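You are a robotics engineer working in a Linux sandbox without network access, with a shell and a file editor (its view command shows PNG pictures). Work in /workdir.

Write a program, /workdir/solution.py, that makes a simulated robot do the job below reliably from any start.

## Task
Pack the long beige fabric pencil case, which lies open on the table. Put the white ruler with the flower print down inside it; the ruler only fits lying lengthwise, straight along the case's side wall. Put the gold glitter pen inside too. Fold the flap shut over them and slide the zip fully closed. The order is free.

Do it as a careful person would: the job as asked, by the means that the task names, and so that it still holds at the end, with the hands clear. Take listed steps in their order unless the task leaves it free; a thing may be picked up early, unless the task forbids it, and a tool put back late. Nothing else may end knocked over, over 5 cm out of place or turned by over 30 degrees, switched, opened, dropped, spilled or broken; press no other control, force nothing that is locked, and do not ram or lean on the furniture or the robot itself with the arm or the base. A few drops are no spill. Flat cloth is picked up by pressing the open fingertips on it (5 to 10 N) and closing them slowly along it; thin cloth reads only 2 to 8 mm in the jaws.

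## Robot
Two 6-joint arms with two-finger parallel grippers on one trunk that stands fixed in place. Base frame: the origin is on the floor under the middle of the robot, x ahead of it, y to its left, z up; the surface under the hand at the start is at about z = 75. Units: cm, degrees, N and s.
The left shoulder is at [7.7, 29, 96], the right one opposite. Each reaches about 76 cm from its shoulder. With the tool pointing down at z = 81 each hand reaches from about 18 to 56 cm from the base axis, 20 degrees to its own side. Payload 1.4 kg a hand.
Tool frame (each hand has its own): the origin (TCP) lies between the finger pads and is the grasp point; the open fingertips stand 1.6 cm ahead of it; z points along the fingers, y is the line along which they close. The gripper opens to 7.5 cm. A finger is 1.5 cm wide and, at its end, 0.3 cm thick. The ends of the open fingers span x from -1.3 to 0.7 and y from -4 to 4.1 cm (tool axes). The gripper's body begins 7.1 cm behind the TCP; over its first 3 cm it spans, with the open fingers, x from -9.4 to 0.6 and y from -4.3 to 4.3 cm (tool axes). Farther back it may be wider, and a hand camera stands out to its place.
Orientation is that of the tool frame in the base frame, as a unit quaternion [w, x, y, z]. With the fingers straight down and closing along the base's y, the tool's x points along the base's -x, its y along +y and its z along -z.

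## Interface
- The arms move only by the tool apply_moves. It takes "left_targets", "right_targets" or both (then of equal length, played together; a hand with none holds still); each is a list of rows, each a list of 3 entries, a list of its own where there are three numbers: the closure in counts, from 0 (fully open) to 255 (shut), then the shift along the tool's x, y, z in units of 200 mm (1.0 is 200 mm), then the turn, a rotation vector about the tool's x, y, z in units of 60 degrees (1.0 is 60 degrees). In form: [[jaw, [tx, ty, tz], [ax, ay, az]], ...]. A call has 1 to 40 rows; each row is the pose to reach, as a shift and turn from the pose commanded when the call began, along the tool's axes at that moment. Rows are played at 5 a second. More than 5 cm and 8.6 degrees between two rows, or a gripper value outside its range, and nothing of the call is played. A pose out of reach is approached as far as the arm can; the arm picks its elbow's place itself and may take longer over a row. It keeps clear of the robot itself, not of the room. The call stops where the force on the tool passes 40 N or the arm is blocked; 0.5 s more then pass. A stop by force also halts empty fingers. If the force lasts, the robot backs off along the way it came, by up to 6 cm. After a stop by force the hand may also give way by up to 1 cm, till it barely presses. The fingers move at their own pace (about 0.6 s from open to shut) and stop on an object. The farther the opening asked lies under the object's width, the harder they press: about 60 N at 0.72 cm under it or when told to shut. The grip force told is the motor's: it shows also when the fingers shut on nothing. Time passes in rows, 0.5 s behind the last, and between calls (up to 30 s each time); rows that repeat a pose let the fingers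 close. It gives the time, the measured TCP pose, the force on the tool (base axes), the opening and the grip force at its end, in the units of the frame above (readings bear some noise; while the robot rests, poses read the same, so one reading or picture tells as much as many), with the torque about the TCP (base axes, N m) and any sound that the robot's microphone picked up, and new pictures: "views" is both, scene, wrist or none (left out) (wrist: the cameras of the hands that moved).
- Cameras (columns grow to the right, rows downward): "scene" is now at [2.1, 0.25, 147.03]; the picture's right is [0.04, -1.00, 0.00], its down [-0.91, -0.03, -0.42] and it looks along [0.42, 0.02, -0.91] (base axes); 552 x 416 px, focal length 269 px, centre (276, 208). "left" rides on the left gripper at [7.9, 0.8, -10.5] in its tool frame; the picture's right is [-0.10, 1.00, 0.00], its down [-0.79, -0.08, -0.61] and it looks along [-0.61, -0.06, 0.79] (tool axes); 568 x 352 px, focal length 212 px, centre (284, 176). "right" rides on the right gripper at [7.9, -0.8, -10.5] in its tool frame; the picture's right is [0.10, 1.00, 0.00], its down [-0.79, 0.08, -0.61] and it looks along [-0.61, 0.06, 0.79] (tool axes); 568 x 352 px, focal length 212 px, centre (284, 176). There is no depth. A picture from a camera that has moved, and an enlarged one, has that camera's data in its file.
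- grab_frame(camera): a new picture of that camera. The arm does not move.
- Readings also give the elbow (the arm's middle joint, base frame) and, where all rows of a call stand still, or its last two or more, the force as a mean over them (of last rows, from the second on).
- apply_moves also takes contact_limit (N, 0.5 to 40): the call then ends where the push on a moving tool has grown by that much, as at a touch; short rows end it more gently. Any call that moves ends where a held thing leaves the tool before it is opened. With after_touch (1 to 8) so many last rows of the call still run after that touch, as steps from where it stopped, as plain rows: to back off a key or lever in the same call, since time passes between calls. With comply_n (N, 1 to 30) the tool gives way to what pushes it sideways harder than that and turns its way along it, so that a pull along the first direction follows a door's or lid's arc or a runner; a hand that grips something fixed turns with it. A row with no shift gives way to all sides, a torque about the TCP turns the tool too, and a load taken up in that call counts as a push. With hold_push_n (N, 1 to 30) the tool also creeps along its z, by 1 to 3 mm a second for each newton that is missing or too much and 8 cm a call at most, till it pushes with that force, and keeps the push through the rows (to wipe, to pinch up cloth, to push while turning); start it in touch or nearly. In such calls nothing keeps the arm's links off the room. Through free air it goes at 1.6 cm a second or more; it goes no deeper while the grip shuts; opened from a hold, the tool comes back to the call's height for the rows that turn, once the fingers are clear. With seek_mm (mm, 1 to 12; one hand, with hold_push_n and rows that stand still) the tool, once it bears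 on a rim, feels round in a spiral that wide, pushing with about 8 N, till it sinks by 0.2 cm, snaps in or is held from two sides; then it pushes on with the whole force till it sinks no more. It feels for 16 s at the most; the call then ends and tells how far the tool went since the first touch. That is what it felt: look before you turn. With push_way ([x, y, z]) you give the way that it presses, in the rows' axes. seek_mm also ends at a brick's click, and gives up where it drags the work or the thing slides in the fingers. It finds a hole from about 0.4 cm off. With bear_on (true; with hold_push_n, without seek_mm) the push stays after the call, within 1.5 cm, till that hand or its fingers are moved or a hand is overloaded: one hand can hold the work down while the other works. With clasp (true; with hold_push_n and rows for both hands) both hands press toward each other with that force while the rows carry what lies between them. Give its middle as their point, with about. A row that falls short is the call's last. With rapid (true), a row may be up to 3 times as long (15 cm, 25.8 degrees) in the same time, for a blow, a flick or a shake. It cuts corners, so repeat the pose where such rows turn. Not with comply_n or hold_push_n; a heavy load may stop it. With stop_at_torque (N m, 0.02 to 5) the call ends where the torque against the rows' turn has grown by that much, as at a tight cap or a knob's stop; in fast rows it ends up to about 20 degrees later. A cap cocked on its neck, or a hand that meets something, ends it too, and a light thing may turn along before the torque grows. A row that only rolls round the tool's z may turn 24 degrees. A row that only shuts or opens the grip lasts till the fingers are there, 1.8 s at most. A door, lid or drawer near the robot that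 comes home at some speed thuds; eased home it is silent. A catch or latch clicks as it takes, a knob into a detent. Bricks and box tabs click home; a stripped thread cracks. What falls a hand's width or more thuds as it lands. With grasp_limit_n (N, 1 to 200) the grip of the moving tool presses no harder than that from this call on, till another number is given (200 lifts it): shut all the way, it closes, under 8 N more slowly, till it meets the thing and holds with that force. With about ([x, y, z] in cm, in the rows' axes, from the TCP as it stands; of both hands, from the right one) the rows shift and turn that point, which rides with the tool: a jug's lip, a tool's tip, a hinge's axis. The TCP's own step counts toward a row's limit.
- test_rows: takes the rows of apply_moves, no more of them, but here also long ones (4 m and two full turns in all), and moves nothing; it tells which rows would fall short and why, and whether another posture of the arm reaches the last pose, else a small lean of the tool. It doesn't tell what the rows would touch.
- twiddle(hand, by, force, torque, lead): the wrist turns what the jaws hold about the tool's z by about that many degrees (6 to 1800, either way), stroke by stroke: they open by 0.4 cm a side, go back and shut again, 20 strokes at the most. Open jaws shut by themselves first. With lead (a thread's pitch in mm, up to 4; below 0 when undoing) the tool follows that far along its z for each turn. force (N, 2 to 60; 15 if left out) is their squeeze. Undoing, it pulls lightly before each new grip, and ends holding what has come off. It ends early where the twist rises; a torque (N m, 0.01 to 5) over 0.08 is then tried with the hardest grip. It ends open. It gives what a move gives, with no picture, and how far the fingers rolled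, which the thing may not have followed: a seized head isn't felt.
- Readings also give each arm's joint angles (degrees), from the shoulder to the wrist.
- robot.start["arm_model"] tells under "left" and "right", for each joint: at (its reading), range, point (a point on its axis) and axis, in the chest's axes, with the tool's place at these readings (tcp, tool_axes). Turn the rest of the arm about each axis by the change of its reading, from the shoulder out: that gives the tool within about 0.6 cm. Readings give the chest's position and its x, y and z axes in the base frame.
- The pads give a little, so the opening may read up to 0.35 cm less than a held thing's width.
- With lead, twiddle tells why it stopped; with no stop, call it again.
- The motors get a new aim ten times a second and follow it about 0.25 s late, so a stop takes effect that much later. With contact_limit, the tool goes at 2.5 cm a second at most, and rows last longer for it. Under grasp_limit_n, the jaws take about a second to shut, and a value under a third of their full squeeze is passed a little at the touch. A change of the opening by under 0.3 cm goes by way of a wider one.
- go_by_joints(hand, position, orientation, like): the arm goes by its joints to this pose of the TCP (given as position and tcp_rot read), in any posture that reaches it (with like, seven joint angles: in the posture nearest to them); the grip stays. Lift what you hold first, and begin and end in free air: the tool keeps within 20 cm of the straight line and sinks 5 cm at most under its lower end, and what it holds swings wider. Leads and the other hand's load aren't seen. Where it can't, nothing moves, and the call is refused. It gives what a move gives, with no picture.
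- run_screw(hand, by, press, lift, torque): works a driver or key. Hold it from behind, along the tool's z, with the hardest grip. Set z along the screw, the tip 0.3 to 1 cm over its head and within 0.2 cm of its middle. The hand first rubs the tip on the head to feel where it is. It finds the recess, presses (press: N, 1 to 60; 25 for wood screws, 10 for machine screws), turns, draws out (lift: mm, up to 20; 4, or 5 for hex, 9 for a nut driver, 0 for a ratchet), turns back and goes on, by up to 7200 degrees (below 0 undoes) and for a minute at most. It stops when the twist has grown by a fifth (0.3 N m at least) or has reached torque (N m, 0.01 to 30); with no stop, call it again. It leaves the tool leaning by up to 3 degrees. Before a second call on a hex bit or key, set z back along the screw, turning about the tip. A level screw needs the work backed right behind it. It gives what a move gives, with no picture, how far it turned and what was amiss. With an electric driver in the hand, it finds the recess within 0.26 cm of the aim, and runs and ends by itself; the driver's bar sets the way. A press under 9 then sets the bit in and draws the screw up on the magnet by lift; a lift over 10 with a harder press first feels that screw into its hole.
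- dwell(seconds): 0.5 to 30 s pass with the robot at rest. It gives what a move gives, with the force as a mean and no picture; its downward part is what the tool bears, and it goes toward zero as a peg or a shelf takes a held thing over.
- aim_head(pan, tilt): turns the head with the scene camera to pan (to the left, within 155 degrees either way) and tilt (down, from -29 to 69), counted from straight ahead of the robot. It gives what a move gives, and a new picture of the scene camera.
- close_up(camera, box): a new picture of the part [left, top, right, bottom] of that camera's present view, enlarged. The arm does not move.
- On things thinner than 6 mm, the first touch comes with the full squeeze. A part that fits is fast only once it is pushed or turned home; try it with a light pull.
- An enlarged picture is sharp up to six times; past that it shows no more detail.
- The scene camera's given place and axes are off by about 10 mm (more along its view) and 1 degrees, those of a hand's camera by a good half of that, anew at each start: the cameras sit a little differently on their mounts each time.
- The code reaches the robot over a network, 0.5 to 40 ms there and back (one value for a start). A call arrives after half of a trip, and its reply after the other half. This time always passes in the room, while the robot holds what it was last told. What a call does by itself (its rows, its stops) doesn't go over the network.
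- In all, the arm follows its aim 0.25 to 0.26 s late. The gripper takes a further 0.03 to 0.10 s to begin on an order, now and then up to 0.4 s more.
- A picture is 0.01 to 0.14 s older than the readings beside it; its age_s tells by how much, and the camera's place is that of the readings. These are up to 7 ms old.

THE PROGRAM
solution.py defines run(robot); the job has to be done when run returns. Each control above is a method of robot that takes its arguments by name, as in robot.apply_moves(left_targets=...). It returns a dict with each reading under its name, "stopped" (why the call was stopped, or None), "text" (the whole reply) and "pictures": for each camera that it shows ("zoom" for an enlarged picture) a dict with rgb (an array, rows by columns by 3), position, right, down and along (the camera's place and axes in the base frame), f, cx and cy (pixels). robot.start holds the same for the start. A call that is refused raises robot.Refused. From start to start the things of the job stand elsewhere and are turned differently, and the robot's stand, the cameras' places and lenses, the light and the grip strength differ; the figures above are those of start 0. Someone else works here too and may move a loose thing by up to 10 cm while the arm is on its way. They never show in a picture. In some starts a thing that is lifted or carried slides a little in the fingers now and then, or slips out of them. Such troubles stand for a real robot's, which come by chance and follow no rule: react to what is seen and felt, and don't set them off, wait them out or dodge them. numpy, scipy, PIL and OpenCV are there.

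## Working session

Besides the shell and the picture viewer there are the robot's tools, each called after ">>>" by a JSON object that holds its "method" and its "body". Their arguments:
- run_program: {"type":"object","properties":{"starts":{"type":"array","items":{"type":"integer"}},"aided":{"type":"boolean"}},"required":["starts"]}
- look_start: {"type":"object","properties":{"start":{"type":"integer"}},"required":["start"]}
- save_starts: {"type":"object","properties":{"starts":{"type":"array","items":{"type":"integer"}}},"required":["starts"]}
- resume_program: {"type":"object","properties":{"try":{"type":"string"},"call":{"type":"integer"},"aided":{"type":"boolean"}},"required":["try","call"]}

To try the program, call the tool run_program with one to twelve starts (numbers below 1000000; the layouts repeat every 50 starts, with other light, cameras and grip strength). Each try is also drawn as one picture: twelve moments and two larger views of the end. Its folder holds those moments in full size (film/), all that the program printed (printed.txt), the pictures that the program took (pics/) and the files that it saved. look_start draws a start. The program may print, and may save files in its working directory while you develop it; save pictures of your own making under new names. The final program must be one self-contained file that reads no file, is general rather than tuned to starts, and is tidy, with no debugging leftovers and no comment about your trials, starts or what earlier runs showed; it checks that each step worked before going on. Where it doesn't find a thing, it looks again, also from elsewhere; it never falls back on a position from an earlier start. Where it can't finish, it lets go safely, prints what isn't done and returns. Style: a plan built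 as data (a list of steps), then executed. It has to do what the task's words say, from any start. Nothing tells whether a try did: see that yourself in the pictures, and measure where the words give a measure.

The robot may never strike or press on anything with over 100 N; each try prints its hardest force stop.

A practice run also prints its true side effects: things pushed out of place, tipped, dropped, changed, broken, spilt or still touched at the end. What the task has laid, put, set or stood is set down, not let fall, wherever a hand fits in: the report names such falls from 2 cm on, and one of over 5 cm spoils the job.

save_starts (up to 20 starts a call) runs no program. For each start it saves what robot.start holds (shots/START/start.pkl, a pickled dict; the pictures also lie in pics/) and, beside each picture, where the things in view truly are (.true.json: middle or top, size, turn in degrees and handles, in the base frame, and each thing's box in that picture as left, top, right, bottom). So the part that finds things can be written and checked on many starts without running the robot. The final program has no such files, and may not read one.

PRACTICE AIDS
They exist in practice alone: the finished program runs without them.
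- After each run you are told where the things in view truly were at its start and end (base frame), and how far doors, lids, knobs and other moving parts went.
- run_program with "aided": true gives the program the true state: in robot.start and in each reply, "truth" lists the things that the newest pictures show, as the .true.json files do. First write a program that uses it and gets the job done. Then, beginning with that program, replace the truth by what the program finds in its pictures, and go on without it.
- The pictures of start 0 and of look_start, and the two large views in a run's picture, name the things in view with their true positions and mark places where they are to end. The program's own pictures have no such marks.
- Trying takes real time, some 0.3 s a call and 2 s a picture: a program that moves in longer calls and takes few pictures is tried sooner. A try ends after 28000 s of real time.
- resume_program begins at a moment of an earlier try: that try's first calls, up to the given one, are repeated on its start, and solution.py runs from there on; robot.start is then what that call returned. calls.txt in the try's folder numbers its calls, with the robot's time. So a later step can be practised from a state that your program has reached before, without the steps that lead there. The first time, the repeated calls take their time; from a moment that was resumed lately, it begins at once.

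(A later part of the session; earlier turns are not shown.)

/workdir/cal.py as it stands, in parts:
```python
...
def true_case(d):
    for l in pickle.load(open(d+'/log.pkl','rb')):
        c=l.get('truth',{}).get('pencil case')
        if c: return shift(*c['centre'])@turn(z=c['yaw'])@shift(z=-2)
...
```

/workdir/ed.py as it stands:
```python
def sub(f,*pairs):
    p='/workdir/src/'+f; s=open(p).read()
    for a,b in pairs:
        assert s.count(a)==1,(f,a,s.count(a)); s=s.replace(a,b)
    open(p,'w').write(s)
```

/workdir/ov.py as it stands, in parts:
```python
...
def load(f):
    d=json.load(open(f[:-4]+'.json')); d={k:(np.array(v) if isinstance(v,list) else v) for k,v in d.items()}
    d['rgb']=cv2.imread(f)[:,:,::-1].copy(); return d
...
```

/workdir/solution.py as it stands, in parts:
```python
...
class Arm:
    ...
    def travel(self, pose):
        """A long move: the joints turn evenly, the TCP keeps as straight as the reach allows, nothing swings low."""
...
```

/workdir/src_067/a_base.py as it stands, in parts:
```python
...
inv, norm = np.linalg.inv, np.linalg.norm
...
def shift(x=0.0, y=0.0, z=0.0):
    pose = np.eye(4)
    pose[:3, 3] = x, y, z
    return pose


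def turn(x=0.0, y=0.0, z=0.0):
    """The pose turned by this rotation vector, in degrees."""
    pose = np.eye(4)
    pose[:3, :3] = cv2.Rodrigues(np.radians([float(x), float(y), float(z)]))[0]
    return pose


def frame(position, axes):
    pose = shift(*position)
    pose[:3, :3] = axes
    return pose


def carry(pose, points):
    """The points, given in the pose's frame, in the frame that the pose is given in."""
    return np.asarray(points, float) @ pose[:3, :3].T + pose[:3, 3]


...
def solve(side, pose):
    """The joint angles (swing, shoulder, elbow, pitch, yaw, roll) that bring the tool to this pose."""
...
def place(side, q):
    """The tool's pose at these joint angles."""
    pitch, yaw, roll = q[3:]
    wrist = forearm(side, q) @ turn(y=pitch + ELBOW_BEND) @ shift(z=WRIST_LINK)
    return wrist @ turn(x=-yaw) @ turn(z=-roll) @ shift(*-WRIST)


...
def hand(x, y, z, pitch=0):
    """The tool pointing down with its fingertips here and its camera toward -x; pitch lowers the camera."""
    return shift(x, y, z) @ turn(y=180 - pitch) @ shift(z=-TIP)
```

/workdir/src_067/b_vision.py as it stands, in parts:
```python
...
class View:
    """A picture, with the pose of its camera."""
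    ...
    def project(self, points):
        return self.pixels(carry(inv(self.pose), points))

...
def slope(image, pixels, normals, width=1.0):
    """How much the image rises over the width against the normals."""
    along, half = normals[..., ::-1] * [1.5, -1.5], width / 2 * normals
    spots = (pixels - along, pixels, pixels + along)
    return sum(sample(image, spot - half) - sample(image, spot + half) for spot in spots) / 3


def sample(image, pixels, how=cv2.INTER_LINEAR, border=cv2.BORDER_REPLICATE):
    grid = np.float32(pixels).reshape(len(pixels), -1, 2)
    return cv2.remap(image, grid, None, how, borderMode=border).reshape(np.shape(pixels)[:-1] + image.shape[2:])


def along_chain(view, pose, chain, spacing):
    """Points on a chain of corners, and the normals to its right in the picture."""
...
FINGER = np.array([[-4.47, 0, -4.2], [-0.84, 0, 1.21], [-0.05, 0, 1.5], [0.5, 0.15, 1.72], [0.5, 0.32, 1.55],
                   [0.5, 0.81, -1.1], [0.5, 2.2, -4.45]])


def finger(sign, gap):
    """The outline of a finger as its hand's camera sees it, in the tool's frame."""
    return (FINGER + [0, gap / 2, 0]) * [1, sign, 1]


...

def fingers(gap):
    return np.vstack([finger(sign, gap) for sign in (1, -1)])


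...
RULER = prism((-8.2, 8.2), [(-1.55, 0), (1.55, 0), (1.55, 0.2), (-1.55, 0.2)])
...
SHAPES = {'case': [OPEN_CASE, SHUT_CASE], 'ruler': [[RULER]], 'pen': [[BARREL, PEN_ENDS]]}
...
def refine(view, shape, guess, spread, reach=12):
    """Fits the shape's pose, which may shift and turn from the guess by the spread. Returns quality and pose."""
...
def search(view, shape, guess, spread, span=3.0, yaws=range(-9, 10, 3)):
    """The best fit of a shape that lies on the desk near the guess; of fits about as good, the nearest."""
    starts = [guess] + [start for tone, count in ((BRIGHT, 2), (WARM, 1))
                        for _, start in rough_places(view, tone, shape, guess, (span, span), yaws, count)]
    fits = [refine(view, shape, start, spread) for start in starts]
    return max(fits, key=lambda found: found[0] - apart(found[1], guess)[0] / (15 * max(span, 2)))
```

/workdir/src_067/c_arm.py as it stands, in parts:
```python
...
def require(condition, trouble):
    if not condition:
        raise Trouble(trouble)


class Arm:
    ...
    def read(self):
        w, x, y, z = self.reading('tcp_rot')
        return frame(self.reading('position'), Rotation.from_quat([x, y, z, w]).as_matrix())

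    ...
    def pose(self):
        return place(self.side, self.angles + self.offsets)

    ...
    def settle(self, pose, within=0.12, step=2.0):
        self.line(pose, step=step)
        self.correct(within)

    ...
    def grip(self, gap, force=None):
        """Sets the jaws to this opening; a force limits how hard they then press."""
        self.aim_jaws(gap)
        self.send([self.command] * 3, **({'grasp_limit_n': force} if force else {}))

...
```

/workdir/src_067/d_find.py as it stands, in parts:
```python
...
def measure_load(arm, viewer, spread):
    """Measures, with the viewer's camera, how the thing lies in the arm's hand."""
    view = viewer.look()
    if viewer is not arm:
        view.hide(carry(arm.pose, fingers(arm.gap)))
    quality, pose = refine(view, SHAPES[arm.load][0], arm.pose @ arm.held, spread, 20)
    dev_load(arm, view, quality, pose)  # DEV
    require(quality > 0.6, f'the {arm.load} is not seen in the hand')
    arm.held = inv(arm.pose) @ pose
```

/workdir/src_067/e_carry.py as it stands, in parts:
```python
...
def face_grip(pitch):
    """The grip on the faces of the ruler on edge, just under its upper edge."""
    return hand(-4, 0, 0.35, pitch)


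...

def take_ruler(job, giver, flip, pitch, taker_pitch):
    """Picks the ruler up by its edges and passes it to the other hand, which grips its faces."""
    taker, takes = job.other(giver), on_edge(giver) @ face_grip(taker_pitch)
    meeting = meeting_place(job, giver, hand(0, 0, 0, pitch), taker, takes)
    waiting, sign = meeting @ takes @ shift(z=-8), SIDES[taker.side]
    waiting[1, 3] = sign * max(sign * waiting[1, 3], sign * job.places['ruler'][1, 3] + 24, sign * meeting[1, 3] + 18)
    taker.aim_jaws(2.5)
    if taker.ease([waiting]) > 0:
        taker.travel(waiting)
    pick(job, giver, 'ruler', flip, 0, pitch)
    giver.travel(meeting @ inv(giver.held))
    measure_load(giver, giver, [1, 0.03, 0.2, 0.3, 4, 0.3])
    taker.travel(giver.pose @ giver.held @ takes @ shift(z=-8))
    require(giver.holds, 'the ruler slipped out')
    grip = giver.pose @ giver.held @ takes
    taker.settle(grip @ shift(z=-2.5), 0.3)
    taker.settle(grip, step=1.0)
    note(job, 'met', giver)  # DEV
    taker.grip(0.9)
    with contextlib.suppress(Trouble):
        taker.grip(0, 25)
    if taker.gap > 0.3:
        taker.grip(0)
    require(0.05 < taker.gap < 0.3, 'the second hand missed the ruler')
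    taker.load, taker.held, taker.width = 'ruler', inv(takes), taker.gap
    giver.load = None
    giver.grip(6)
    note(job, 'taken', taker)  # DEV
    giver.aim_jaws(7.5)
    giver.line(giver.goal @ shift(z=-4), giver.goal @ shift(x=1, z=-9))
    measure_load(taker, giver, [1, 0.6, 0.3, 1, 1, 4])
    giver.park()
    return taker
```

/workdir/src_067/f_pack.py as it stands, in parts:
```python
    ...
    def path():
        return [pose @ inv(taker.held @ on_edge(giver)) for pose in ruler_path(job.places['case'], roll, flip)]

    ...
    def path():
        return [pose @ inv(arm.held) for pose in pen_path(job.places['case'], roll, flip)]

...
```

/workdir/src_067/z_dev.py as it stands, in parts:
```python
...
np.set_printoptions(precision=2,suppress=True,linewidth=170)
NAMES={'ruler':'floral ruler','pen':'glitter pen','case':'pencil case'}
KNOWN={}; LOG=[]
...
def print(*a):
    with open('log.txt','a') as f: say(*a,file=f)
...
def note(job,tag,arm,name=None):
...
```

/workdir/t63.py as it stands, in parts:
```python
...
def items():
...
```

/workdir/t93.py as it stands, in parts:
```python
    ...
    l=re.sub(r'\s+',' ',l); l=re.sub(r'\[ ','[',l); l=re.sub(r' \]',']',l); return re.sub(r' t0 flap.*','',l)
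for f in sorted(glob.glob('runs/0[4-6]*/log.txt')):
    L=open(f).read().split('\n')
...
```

```bash
cd /workdir && cat > t94.py <<'E'
from cal import *
from e_carry import on_edge, face_grip
M=shift(40,18,83.5)@turn(z=20)@turn(x=-45); G=M@hand(0,0,0); T=M@shift(z=.1)@turn(x=90)@face_grip(15)
def rel(x):
    g=place('left',solve('left',G)+x[:6]); t=place('right',solve('right',T)+x[6:12])
    return carry(inv(g@inv(G)@T)@t,[0,0,1])-[0,0,1]
if __name__=='__main__':
  by={}
  for f in sorted(glob.glob('runs/0[3-6]*/log.txt')):
    s=open(f).read(); c=[l for l in s.split('\n') if l.startswith('calibration')]
    if len(c)<2 or int(f[5:8])<37: continue
    x=np.array(re.search(r'\[(.*?)\]',c[1]).group(1).split(),float); res=np.array(re.search(r'res \[(.*?)\]',c[1]).group(1).split(),float)
    n=int(re.search(r'start(\d+)',f).group(1)); g=re.search(r'taken . gap (\S+)',s)
    by.setdefault(n%50,{})[n]=(rel(x),res.max(),g.group(1) if g else '')
  D=[]
  for k,v in sorted(by.items()):
    A=np.array([a[0] for a in v.values()]); d=A-np.median(A,0); D+=list(d)
    if abs(d).max()>0.45: print(k,' | '.join(f"{n} {a[0].round(1)} r{a[1]} g{a[2]}" for n,a in v.items()))
  print(len(D),np.std(D,0))
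E
python t94.py
```

```text
26 1326 [ 0.4 -0.9 -0.4] r2.8 g0.09 | 76 [-0.1 -1.6  0.3] r2.2 g0.07 | 1476 [-0.1 -1.9  0.4] r2.5 g0.11 | 1426 [-0.  -1.8  0.2] r2.4 g0.07 | 1526 [-0.2 -2.   0. ] r1.5 g0.13
41 541 [-0.5 -2.8 -0.2] r2.9 g | 591 [ 0.2 -2.9  0.2] r2.1 g0.06 | 41 [ 0.6 -3.   0.7] r1.8 g0.06 | 91 [ 0.3 -2.6  0.8] r3.6 g0.10 | 1441 [ 0.4 -3.3  0.5] r5.7 g0.09
42 392 [-0.2  0.6 -0.4] r1.2 g0.13 | 42 [-0.2  0.7 -0.5] r4.4 g0.13 | 1492 [-0.   1.2 -0.5] r3.4 g0.14
154 [0.12 0.15 0.14]
```

```bash
cd /workdir && cat > t95.py <<'E'
from cal import *
ims=[]
for d in sys.argv[1:]:
    L=pickle.load(open('runs/'+d+'/log.pkl','rb'))
    for a,l in zip(L,L[1:]):
        if l['kind']=='load' and a['kind']=='load' and a['side']!=l['side']:
            v=View(dict(rgb=l['rgb'],f=l['f'],cx=284,cy=176,right=0,down=0,along=0),l['cam'])
            tool=l['pose']@inv(l['held']); c=v.project(carry(tool,[0,0,.5])).astype(int)
            im=cv2.resize(l['rgb'][:,:,::-1],None,fx=3,fy=3,interpolation=cv2.INTER_CUBIC)
            for s in (1,-1): cv2.polylines(im,[((v.project(carry(tool,finger(s,.2)))+.5)*3).astype(np.int32)],False,(0,255,0),1,cv2.LINE_AA)
            im=cv2.copyMakeBorder(im,200,200,200,200,0); ims.append(im[c[1]*3+50:c[1]*3+350,c[0]*3:c[0]*3+400].copy()); cv2.putText(ims[-1],f"{d[9:]} {l['gap']}",(5,15),0,.5,(0,255,255))
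ims+=[0*ims[0]]*(-len(ims)%3)
cv2.imwrite('m.png',np.vstack([np.hstack(ims[k:k+3]) for k in range(0,len(ims),3)]))
E
python t95.py 065_start1426 067_start1441 067_start1526 067_start1503 067_start1536 067_start1547 067_start1511
```

```text
(no output)
```

View /workdir/m.png

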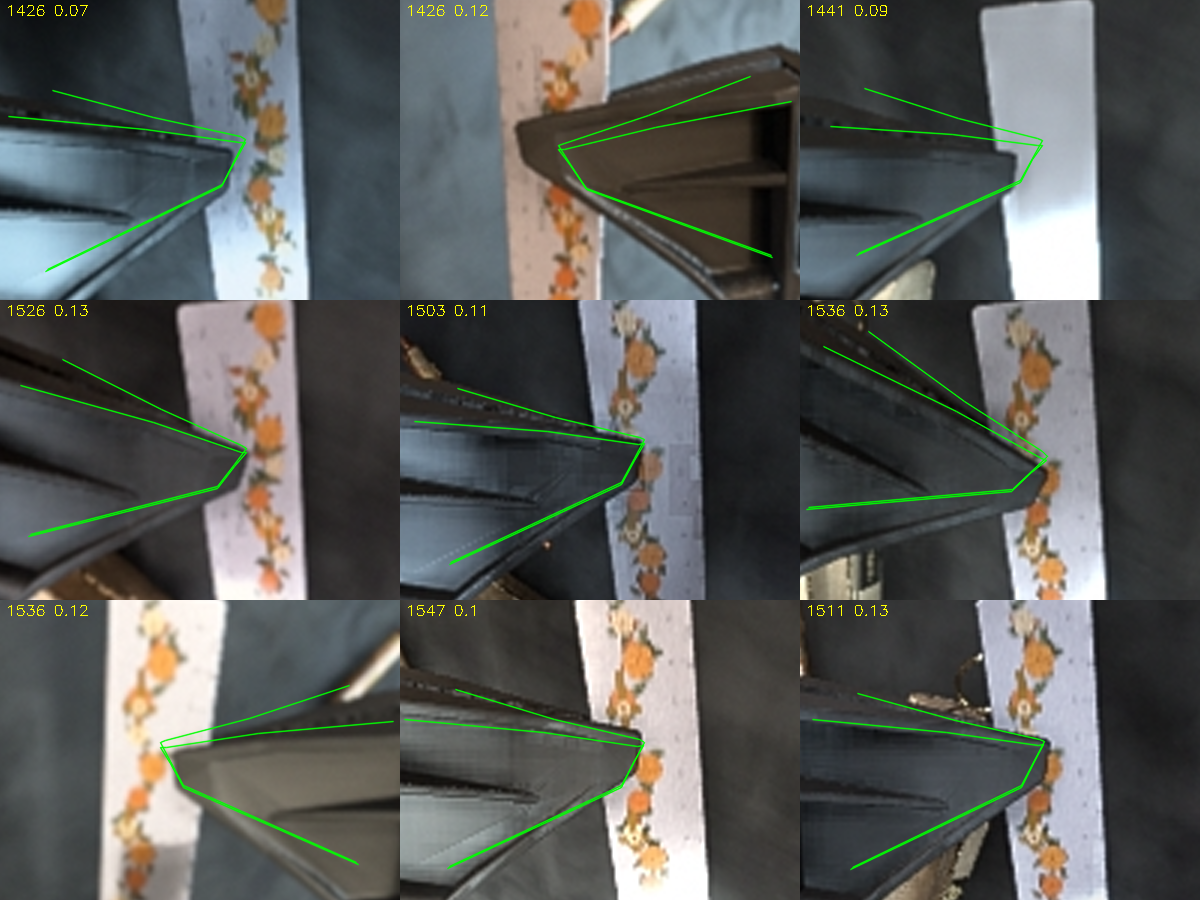

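```bash
cd /workdir && cat > t96.py <<'E'
from cal import *
D=[]
for d in sorted(glob.glob('runs/0[4-6]*')):
    if not os.path.exists(d+'/log.pkl'): continue
    L=pickle.load(open(d+'/log.pkl','rb'))
    for a,l in zip(L,L[1:]):
        if l['kind']=='load' and a['kind']=='load' and a['side']!=l['side'] and l['gap']<.4: l['d']=d[5:].replace('_start',':'); D.append(l)
pickle.dump(D,open('t96.pkl','wb')); print(len(D))
E
python t96.py; cat > t97.py <<'E'
from cal import *
D=pickle.load(open('t96.pkl','rb'))
END=np.array([[0.6,0,-0.6],[0.55,0,1.72],[-0.3,0,1.7],[-1.2,0,1.3],[-2.5,0,-0.6]])
def meas(l):
    view=View(dict(rgb=l['rgb'],f=l['f'],cx=284,cy=176,right=0,down=0,along=0),l['cam'])
    held=inv(l['tool'])@l['pose']; tool=l['tool']@shift(y=carry(held,[-4,0,.1])[1])
    log=np.log(view.soft+12)
    points,normals=along_chain(view,inv(view.pose)@tool,END,0.15)
    shifts=np.mgrid[-15:16,0:1,-25:21].reshape(3,-1).T/10
    rise=norm(slope(log,view.project(carry(tool,points+shifts[:,None])),normals,2.0),axis=-1)
    sc=(rise/(rise+0.4)).mean(1); k=sc.argmax(); other=sc[norm(shifts-shifts[k],axis=1)>0.7].max()
    g=np.mgrid[3:-3:-.05,0:1,-3:4:.05].transpose(1,2,3,0)[:,0]
    return shifts[k],sc[k],other,sample(view.rgb,view.project(carry(tool,g+shifts[k])))
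R=[meas(l) for l in D]
S=np.array([r[0] for r in R]); print(np.median(S,0),S.std(0)); Q=np.array([r[1:3] for r in R]); print(np.percentile(Q[:,0],[0,2,10,50,90]),np.percentile(Q[:,0]-Q[:,1],[0,2,10,50,90]))
def tile(im,t):
    im=np.ascontiguousarray(np.uint8(im[:,:,::-1])); im=cv2.resize(im,None,fx=1.3,fy=1.3)
    for p in END: cv2.circle(im,(int((p[2]+3)*26),int((3-p[0])*26)),1,(0,255,0),-1)
    for k,s in enumerate(t): cv2.putText(im,s,(2,12+13*k),0,.42,(0,255,255))
    return im
o=list(np.argsort(-norm(S,axis=1))[:20])+list(np.argsort(Q[:,0])[:7])
ims=[tile(np.mean([r[3] for r in R],0),['mean'])]+[tile(R[k][3],[D[k]['d'],f"{S[k,0]} {S[k,2]} {Q[k,0]:.2f} {Q[k,1]:.2f}"]) for k in o]
cv2.imwrite('m.png',np.vstack([np.hstack(ims[k:k+7]) for k in range(0,28,7)]))
E
python t97.py
```

```text
164
[0.1 0.  0. ] [0.36 0.   0.36]
[0.43 0.48 0.51 0.56 0.61] [0.05 0.06 0.1  0.15 0.2 ]
```

View /workdir/m.png

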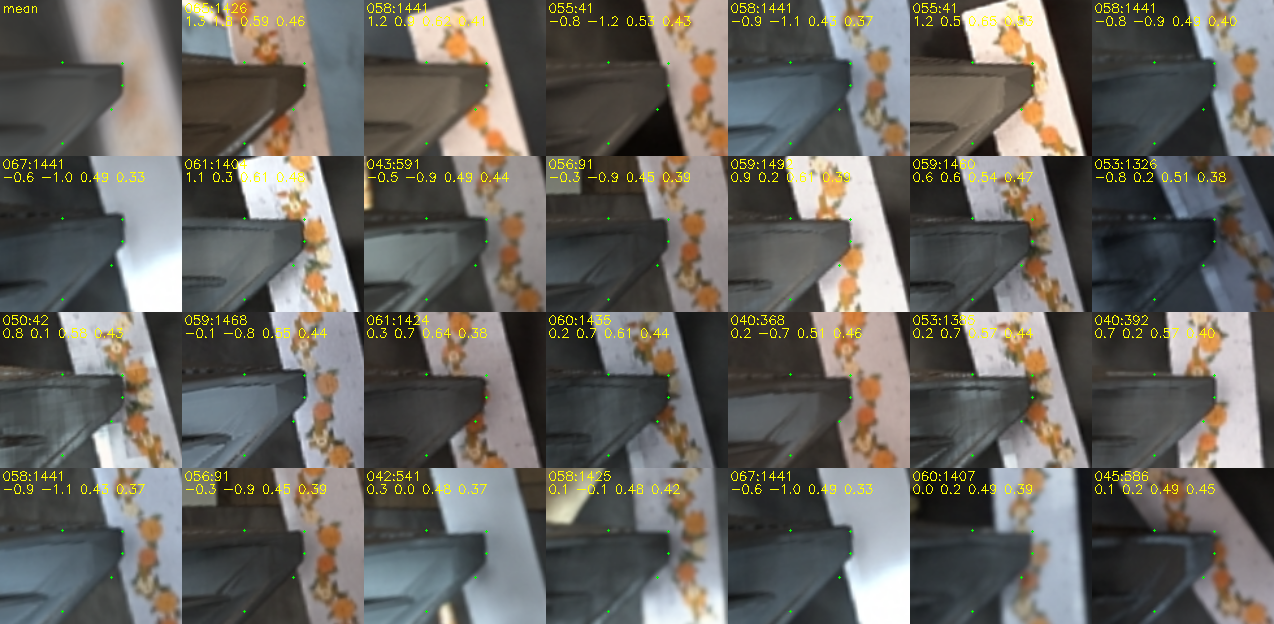

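```bash
cd /workdir && cat > t96.py <<'E'
from cal import *
D=[]
for d in sorted(glob.glob('runs/0[4-6]*')):
    if not os.path.exists(d+'/log.pkl'): continue
    L=pickle.load(open(d+'/log.pkl','rb'))
    for a,l,s in zip(L,L[1:],L[2:]):
        if l['kind']=='load' and a['kind']=='load' and a['side']!=l['side'] and l['gap']<.4:
            l['d']=d[5:].replace('_start',':'); D.append(l)
            if s['kind']=='sight' and s['load']=='ruler' and {'floral ruler','pencil case'}<=set(s['truth']): s['rgb']=None; l['s']=s
pickle.dump(D,open('t96.pkl','wb')); print(len(D),sum('s' in l for l in D))
E
python t96.py; cat > t98.py <<'E'
from cal import *
D=pickle.load(open('t96.pkl','rb'))
END=np.array([[0.6,0,-0.6],[0.52,0,1.72],[-0.35,0,1.7],[-1.3,0,0.7],[-2.4,0,-0.7]])
for l in D:
    l['v']=View(dict(rgb=l['rgb'],f=l['f'],cx=284,cy=176,right=0,down=0,along=0),l['cam']); l['log']=np.log(l['v'].soft+12)
    l['t1']=l['tool']@shift(y=carry(inv(l['tool'])@l['pose'],[-4,0,.1])[1])
def meas(l,tool,END,shifts):
    view=l['v']; points,normals=along_chain(view,inv(view.pose)@tool,END,0.15)
    rise=norm(slope(l['log'],view.project(carry(tool,points+shifts[:,None])),normals,2.0),axis=-1)
    sc=(rise/(rise+0.4)).mean(1); k=sc.argmax(); other=sc[norm(shifts-shifts[k],axis=1)>0.7].max(initial=0)
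    return shifts[k],sc[k],other
big=np.mgrid[-20:21,0:1,-28:21].reshape(3,-1).T/10; small=np.mgrid[-1:2,0:1,-1:2].reshape(3,-1).T/10
for it in range(2):
    R=[meas(l,l['t1'],END,big) for l in D]
    for l,r in zip(D,R): l['t2']=l['t1']@shift(*r[0])
    Q=np.array([r[1:] for r in R]); S=np.array([r[0] for r in R]); print(END[:,::2].tolist(),np.median(S,0),S.std(0),np.percentile(Q[:,0],[0,2,10,50]),np.percentile(Q[:,0]-Q[:,1],[0,2,10,50]))
    if it: break
    f=lambda E:np.mean([meas(l,l['t2'],E,small)[1] for l in D[::2]]); b=f(END)
    for _ in range(3):
      for i,j in ((0,0),(2,0),(2,2),(3,0),(4,0)):
        for s in (.1,-.1):
            E=END.copy(); E[i,j]+=s; v=f(E)
            if v>b: b,END=v,E.round(2)
out=[]
for l in D:
    if 's' not in l: continue
    s=l['s']; c=s['truth']['pencil case']; C=shift(*c['centre'])@turn(z=c['yaw'])@shift(z=-2); true=carry(inv(C),s['truth']['floral ruler']['centre'])
    row=[]
    for t in (l['tool'],l['t1'],l['t2']):
        rel=inv(s['pose'])@s['tool']; row.append(rel[:3,:3].T@(true-carry(rel@inv(t)@l['pose'],[0,0,.1])))
    out.append(row)
    if abs(row[2]).max()>0.9 or abs(row[0]).max()>0.9: print(l['d'],row[0],row[2])
A=np.array(out); print('median',np.median(A,0)); print('rms',np.sqrt((A**2).mean(0))); print('p90',np.percentile(abs(A),90,axis=0))
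E
python t98.py
```

```text
164 164
[[0.6, -0.6], [0.52, 1.72], [-0.35, 1.7], [-1.3, 0.7], [-2.4, -0.7]] [0.1 0.  0.2] [0.48 0.   0.6 ] [0.43 0.46 0.49 0.55] [0.   0.02 0.05 0.11]
[[0.8, -0.6], [0.52, 1.72], [-0.45, 1.5], [-1.3, 0.7], [-2.5, -0.7]] [0.  0.  0.1] [0.37 0.   0.41] [0.41 0.48 0.52 0.58] [0.01 0.04 0.08 0.15]
041:420 [0.12 4.96 0.92] [-0.38  5.14  0.82]
041:470 [-0.14  0.71 -0.02] [-0.34  0.97  0.18]
055:41 [-0.94  0.24 -0.74] [ 0.16 -0.11 -0.04]
058:1441 [ 0.44 -0.22 -0.  ] [-0.56 -0.25 -0.9 ]
059:1460 [-0.69  0.61 -0.93] [-2.49  0.25 -3.33]
059:1480 [-0.3   0.35 -0.91] [-0.1   0.27 -0.11]
060:1435 [-0.1   0.53 -0.98] [-0.    0.23 -0.18]
061:1424 [-0.22  0.52 -1.01] [-0.02  0.31 -0.21]
065:1414 [-0.5   0.31 -0.91] [-0.1   0.15 -0.31]
065:1426 [-1.12  0.27 -1.41] [-0.02  0.31  0.49]
median [[-0.03  0.26 -0.37]
 [-0.03  0.09 -0.37]
 [-0.    0.09 -0.23]]
rms [[0.32 0.51 0.48]
 [0.32 0.44 0.48]
 [0.24 0.44 0.4 ]]
p90 [[0.51 0.53 0.72]
 [0.51 0.27 0.72]
 [0.23 0.27 0.45]]
```

```bash
cd /workdir && sed -i 's/^END=.*/END=np.array([[0.7,0,-0.6],[0.52,0,1.72],[-0.4,0,1.62],[-1.3,0,0.7],[-2.5,0,-0.7]])/; s/sc=(rise\/(rise+0.4)).mean(1);/sc=(rise\/(rise+float(sys.argv[1]))).mean(1)-(shifts**2).sum(1)\/float(sys.argv[2]);/; s/if it: break/break/' t98.py && for a in "0.4 70" "1.0 70" "1.0 120"; do echo $a; python t98.py $a | grep -v "^041"; done
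```

```text
0.4 70
[[0.7, -0.6], [0.52, 1.72], [-0.4, 1.62], [-1.3, 0.7], [-2.5, -0.7]] [0.  0.  0.1] [0.35 0.   0.38] [0.41 0.48 0.5  0.56] [0.04 0.05 0.09 0.15]
055:41 [-0.94  0.24 -0.74] [ 0.16 -0.11 -0.04]
059:1460 [-0.69  0.61 -0.93] [-0.19  0.25 -0.13]
059:1480 [-0.3   0.35 -0.91] [-0.1   0.27 -0.21]
060:1435 [-0.1   0.53 -0.98] [ 0.1   0.23 -0.08]
061:1424 [-0.22  0.52 -1.01] [-0.02  0.31 -0.21]
065:1414 [-0.5   0.31 -0.91] [-0.1   0.15 -0.31]
065:1426 [-1.12  0.27 -1.41] [0.08 0.31 0.49]
median [[-0.03  0.26 -0.37]
 [-0.03  0.09 -0.37]
 [ 0.02  0.09 -0.22]]
rms [[0.32 0.51 0.48]
 [0.32 0.44 0.48]
 [0.14 0.44 0.31]]
p90 [[0.51 0.53 0.72]
 [0.51 0.27 0.72]
 [0.22 0.27 0.49]]
1.0 70
[[0.7, -0.6], [0.52, 1.72], [-0.4, 1.62], [-1.3, 0.7], [-2.5, -0.7]] [0.05 0.   0.2 ] [0.35 0.   0.38] [0.23 0.28 0.31 0.36] [0.02 0.04 0.07 0.12]
055:41 [-0.94  0.24 -0.74] [ 0.16 -0.11 -0.04]
059:1460 [-0.69  0.61 -0.93] [-0.19  0.25 -0.13]
059:1480 [-0.3   0.35 -0.91] [-0.1   0.27 -0.21]
060:1435 [-0.1   0.53 -0.98] [ 0.1   0.23 -0.18]
061:1424 [-0.22  0.52 -1.01] [-0.02  0.31 -0.21]
065:1414 [-0.5   0.31 -0.91] [-0.1   0.15 -0.31]
065:1426 [-1.12  0.27 -1.41] [0.08 0.31 0.49]
median [[-0.03  0.26 -0.37]
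 [-0.03  0.09 -0.37]
 [ 0.03  0.09 -0.21]]
rms [[0.32 0.51 0.48]
 [0.32 0.44 0.48]
 [0.14 0.44 0.31]]
p90 [[0.51 0.53 0.72]
 [0.51 0.27 0.72]
 [0.23 0.27 0.49]]
1.0 120
[[0.7, -0.6], [0.52, 1.72], [-0.4, 1.62], [-1.3, 0.7], [-2.5, -0.7]] [0.05 0.   0.2 ] [0.35 0.   0.38] [0.24 0.28 0.31 0.36] [0.01 0.04 0.07 0.11]
055:41 [-0.94  0.24 -0.74] [ 0.16 -0.11 -0.04]
059:1460 [-0.69  0.61 -0.93] [-0.19  0.25 -0.13]
059:1480 [-0.3   0.35 -0.91] [-0.1   0.27 -0.21]
060:1435 [-0.1   0.53 -0.98] [ 0.1   0.23 -0.08]
061:1424 [-0.22  0.52 -1.01] [-0.02  0.31 -0.21]
065:1414 [-0.5   0.31 -0.91] [-0.1   0.15 -0.31]
065:1426 [-1.12  0.27 -1.41] [0.08 0.31 0.49]
median [[-0.03  0.26 -0.37]
 [-0.03  0.09 -0.37]
 [ 0.03  0.09 -0.21]]
rms [[0.32 0.51 0.48]
 [0.32 0.44 0.48]
 [0.15 0.44 0.31]]
p90 [[0.51 0.53 0.72]
 [0.51 0.27 0.72]
 [0.23 0.27 0.49]]
```

```bash
cd /workdir && python - <<'E'
from ed import sub
sub('b_vision.py',('''[0.5, 0.81, -1.1], [0.5, 2.2, -4.45]])
''','''[0.5, 0.81, -1.1], [0.5, 2.2, -4.45]])
FINGER_END = [[0.7, 0, -0.6], [0.52, 0, 1.72], [-0.4, 0, 1.62], [-1.3, 0, 0.7], [-2.5, 0, -0.7]]  # from the side
'''),
('''def fingers(gap):''','''def find_tool(view, guess):
    """The tool's pose, shifted from the guess to where this view from the side shows the end of its shut fingers."""
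    points, normals = along_chain(view, inv(view.pose) @ guess, FINGER_END, 0.15)
    shifts = np.mgrid[-20:21, 0:1, -28:21].reshape(3, -1).T / 10
    pixels = view.project(carry(guess, points + shifts[:, None]))
    rise = norm(slope(np.log(view.soft + 12), pixels, normals, 2.0), axis=2)
    scores = (rise / (rise + 0.4)).mean(1) - (shifts ** 2).sum(1) / 70
    return guess @ shift(*shifts[scores.argmax()])


def fingers(gap):'''))
sub('d_find.py',('''    """Measures, with the viewer's camera, how the thing lies in the arm's hand."""''','''    """Measures, with the viewer's camera, how the ruler lies in the arm's hand."""'''),
('''    quality, pose = refine(view, SHAPES[arm.load][0], arm.pose @ arm.held, spread, 20)
''','''    quality, pose = refine(view, [RULER], arm.pose @ arm.held, spread, 20)
'''),
('''    require(quality > 0.6, f'the {arm.load} is not seen in the hand')
    arm.held = inv(arm.pose) @ pose
''','''    require(quality > 0.6, 'the ruler is not seen in the hand')
    arm.held = inv(arm.pose) @ pose
    return view, pose
'''))
sub('e_carry.py',('''def take_ruler(job''','''def pinch_faces(arm, grip):
    """Shuts the fingers on the ruler's faces in this pose, or a little deeper if they barely get hold of it."""
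    arm.settle(grip @ shift(z=-2.5), 0.3)
    for deeper in (0, 1.0):
        arm.settle(grip @ shift(z=deeper), step=1.0)
        arm.grip(0.9)
        with contextlib.suppress(Trouble):
            arm.grip(0, 25)
        if arm.gap > 0.3:
            arm.grip(0)
        print('faces', deeper, arm.gap)  # DEV
        if deeper or arm.gap > 0.075:
            break
        arm.grip(2.5)
    require(0.05 < arm.gap < 0.3, 'the second hand missed the ruler')


def take_ruler(job'''),
('''    grip = giver.pose @ giver.held @ takes
    taker.settle(grip @ shift(z=-2.5), 0.3)
    taker.settle(grip, step=1.0)
    note(job, 'met', giver)  # DEV
    taker.grip(0.9)
    with contextlib.suppress(Trouble):
        taker.grip(0, 25)
    if taker.gap > 0.3:
        taker.grip(0)
    require(0.05 < taker.gap < 0.3, 'the second hand missed the ruler')
''','''    note(job, 'met', giver)  # DEV
    pinch_faces(taker, giver.pose @ giver.held @ takes)
'''),
('''    measure_load(taker, giver, [1, 0.6, 0.3, 1, 1, 4])
''','''    view, ruler = measure_load(taker, giver, [1, 0.6, 0.3, 1, 1, 4])
    taker.held = inv(find_tool(view, frame((ruler @ takes)[:3, 3], taker.pose[:3, :3]))) @ ruler
    print('  finger', (taker.held @ takes)[:3, 3], 'by joints', (inv(taker.pose) @ ruler @ takes)[:3, 3])  # DEV
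'''))
E
cat > t99.py <<'E'
from cal import *
D=pickle.load(open('t96.pkl','rb')); out=[]
for l in D:
    v=View(dict(rgb=l['rgb'],f=l['f'],cx=284,cy=176,right=0,down=0,along=0),l['cam'])
    t2=find_tool(v,frame((l['pose']@inv(l['held']))[:3,3],l['tool'][:3,:3]))
    s=l['s']; c=s['truth']['pencil case']; C=shift(*c['centre'])@turn(z=c['yaw'])@shift(z=-2); true=carry(inv(C),s['truth']['floral ruler']['centre'])
    rel=inv(s['pose'])@s['tool']; e=rel[:3,:3].T@(true-carry(rel@inv(t2)@l['pose'],[0,0,.1])); out.append(e)
    if abs(e).max()>0.7: print(l['d'],e)
A=np.array(out); print(np.median(A,0),np.percentile(abs(A),[90,97],axis=0))
E
python t99.py; sed -n '/^def measure_load/,$p' src/d_find.py
```

```text
041:420 [-0.29  5.13  0.82]
041:470 [-0.3   0.96  0.12]
056:91 [-0.05 -0.1  -0.74]
058:1441 [-0.49 -0.25 -0.89]
058:1441 [-0.15 -0.37 -0.75]
059:1468 [-0.31  0.23 -0.71]
067:1441 [-0.49 -0.11 -0.86]
[ 0.03  0.09 -0.21] [[0.23 0.26 0.46]
 [0.31 0.37 0.71]]
def measure_load(arm, viewer, spread):
    """Measures, with the viewer's camera, how the ruler lies in the arm's hand."""
    view = viewer.look()
    if viewer is not arm:
        view.hide(carry(arm.pose, fingers(arm.gap)))
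    quality, pose = refine(view, [RULER], arm.pose @ arm.held, spread, 20)
    dev_load(arm, view, quality, pose)  # DEV
    require(quality > 0.6, 'the ruler is not seen in the hand')
    arm.held = inv(arm.pose) @ pose
    return view, pose
```

```bash
cd /workdir && python - <<'E'
from ed import sub
sub('d_find.py',('''def measure_load(arm, viewer, spread):
    """Measures, with the viewer's camera, how the ruler lies in the arm's hand."""''','''def sight_in_hand(arm, viewer, spread):
    """Looks with the viewer's camera at the ruler in the arm's hand. Returns the view and the ruler's pose."""'''),
('''    arm.held = inv(arm.pose) @ pose
    return view, pose''','''    return view, pose'''))
sub('e_carry.py',('''    measure_load(giver, giver, [1, 0.03, 0.2, 0.3, 4, 0.3])
    taker.travel(giver.pose @ giver.held @ takes @ shift(z=-8))
''','''    _, ruler = sight_in_hand(giver, giver, [1, 0.03, 0.2, 0.3, 4, 0.3])
    giver.held = inv(giver.pose) @ ruler
    taker.travel(ruler @ takes @ shift(z=-8))
'''),('view, ruler = measure_load(','view, ruler = sight_in_hand('))
E
python build.py; python -m pyflakes solution.py 2>&1 | head
```

```text
python3.13: No module named pyflakes
```

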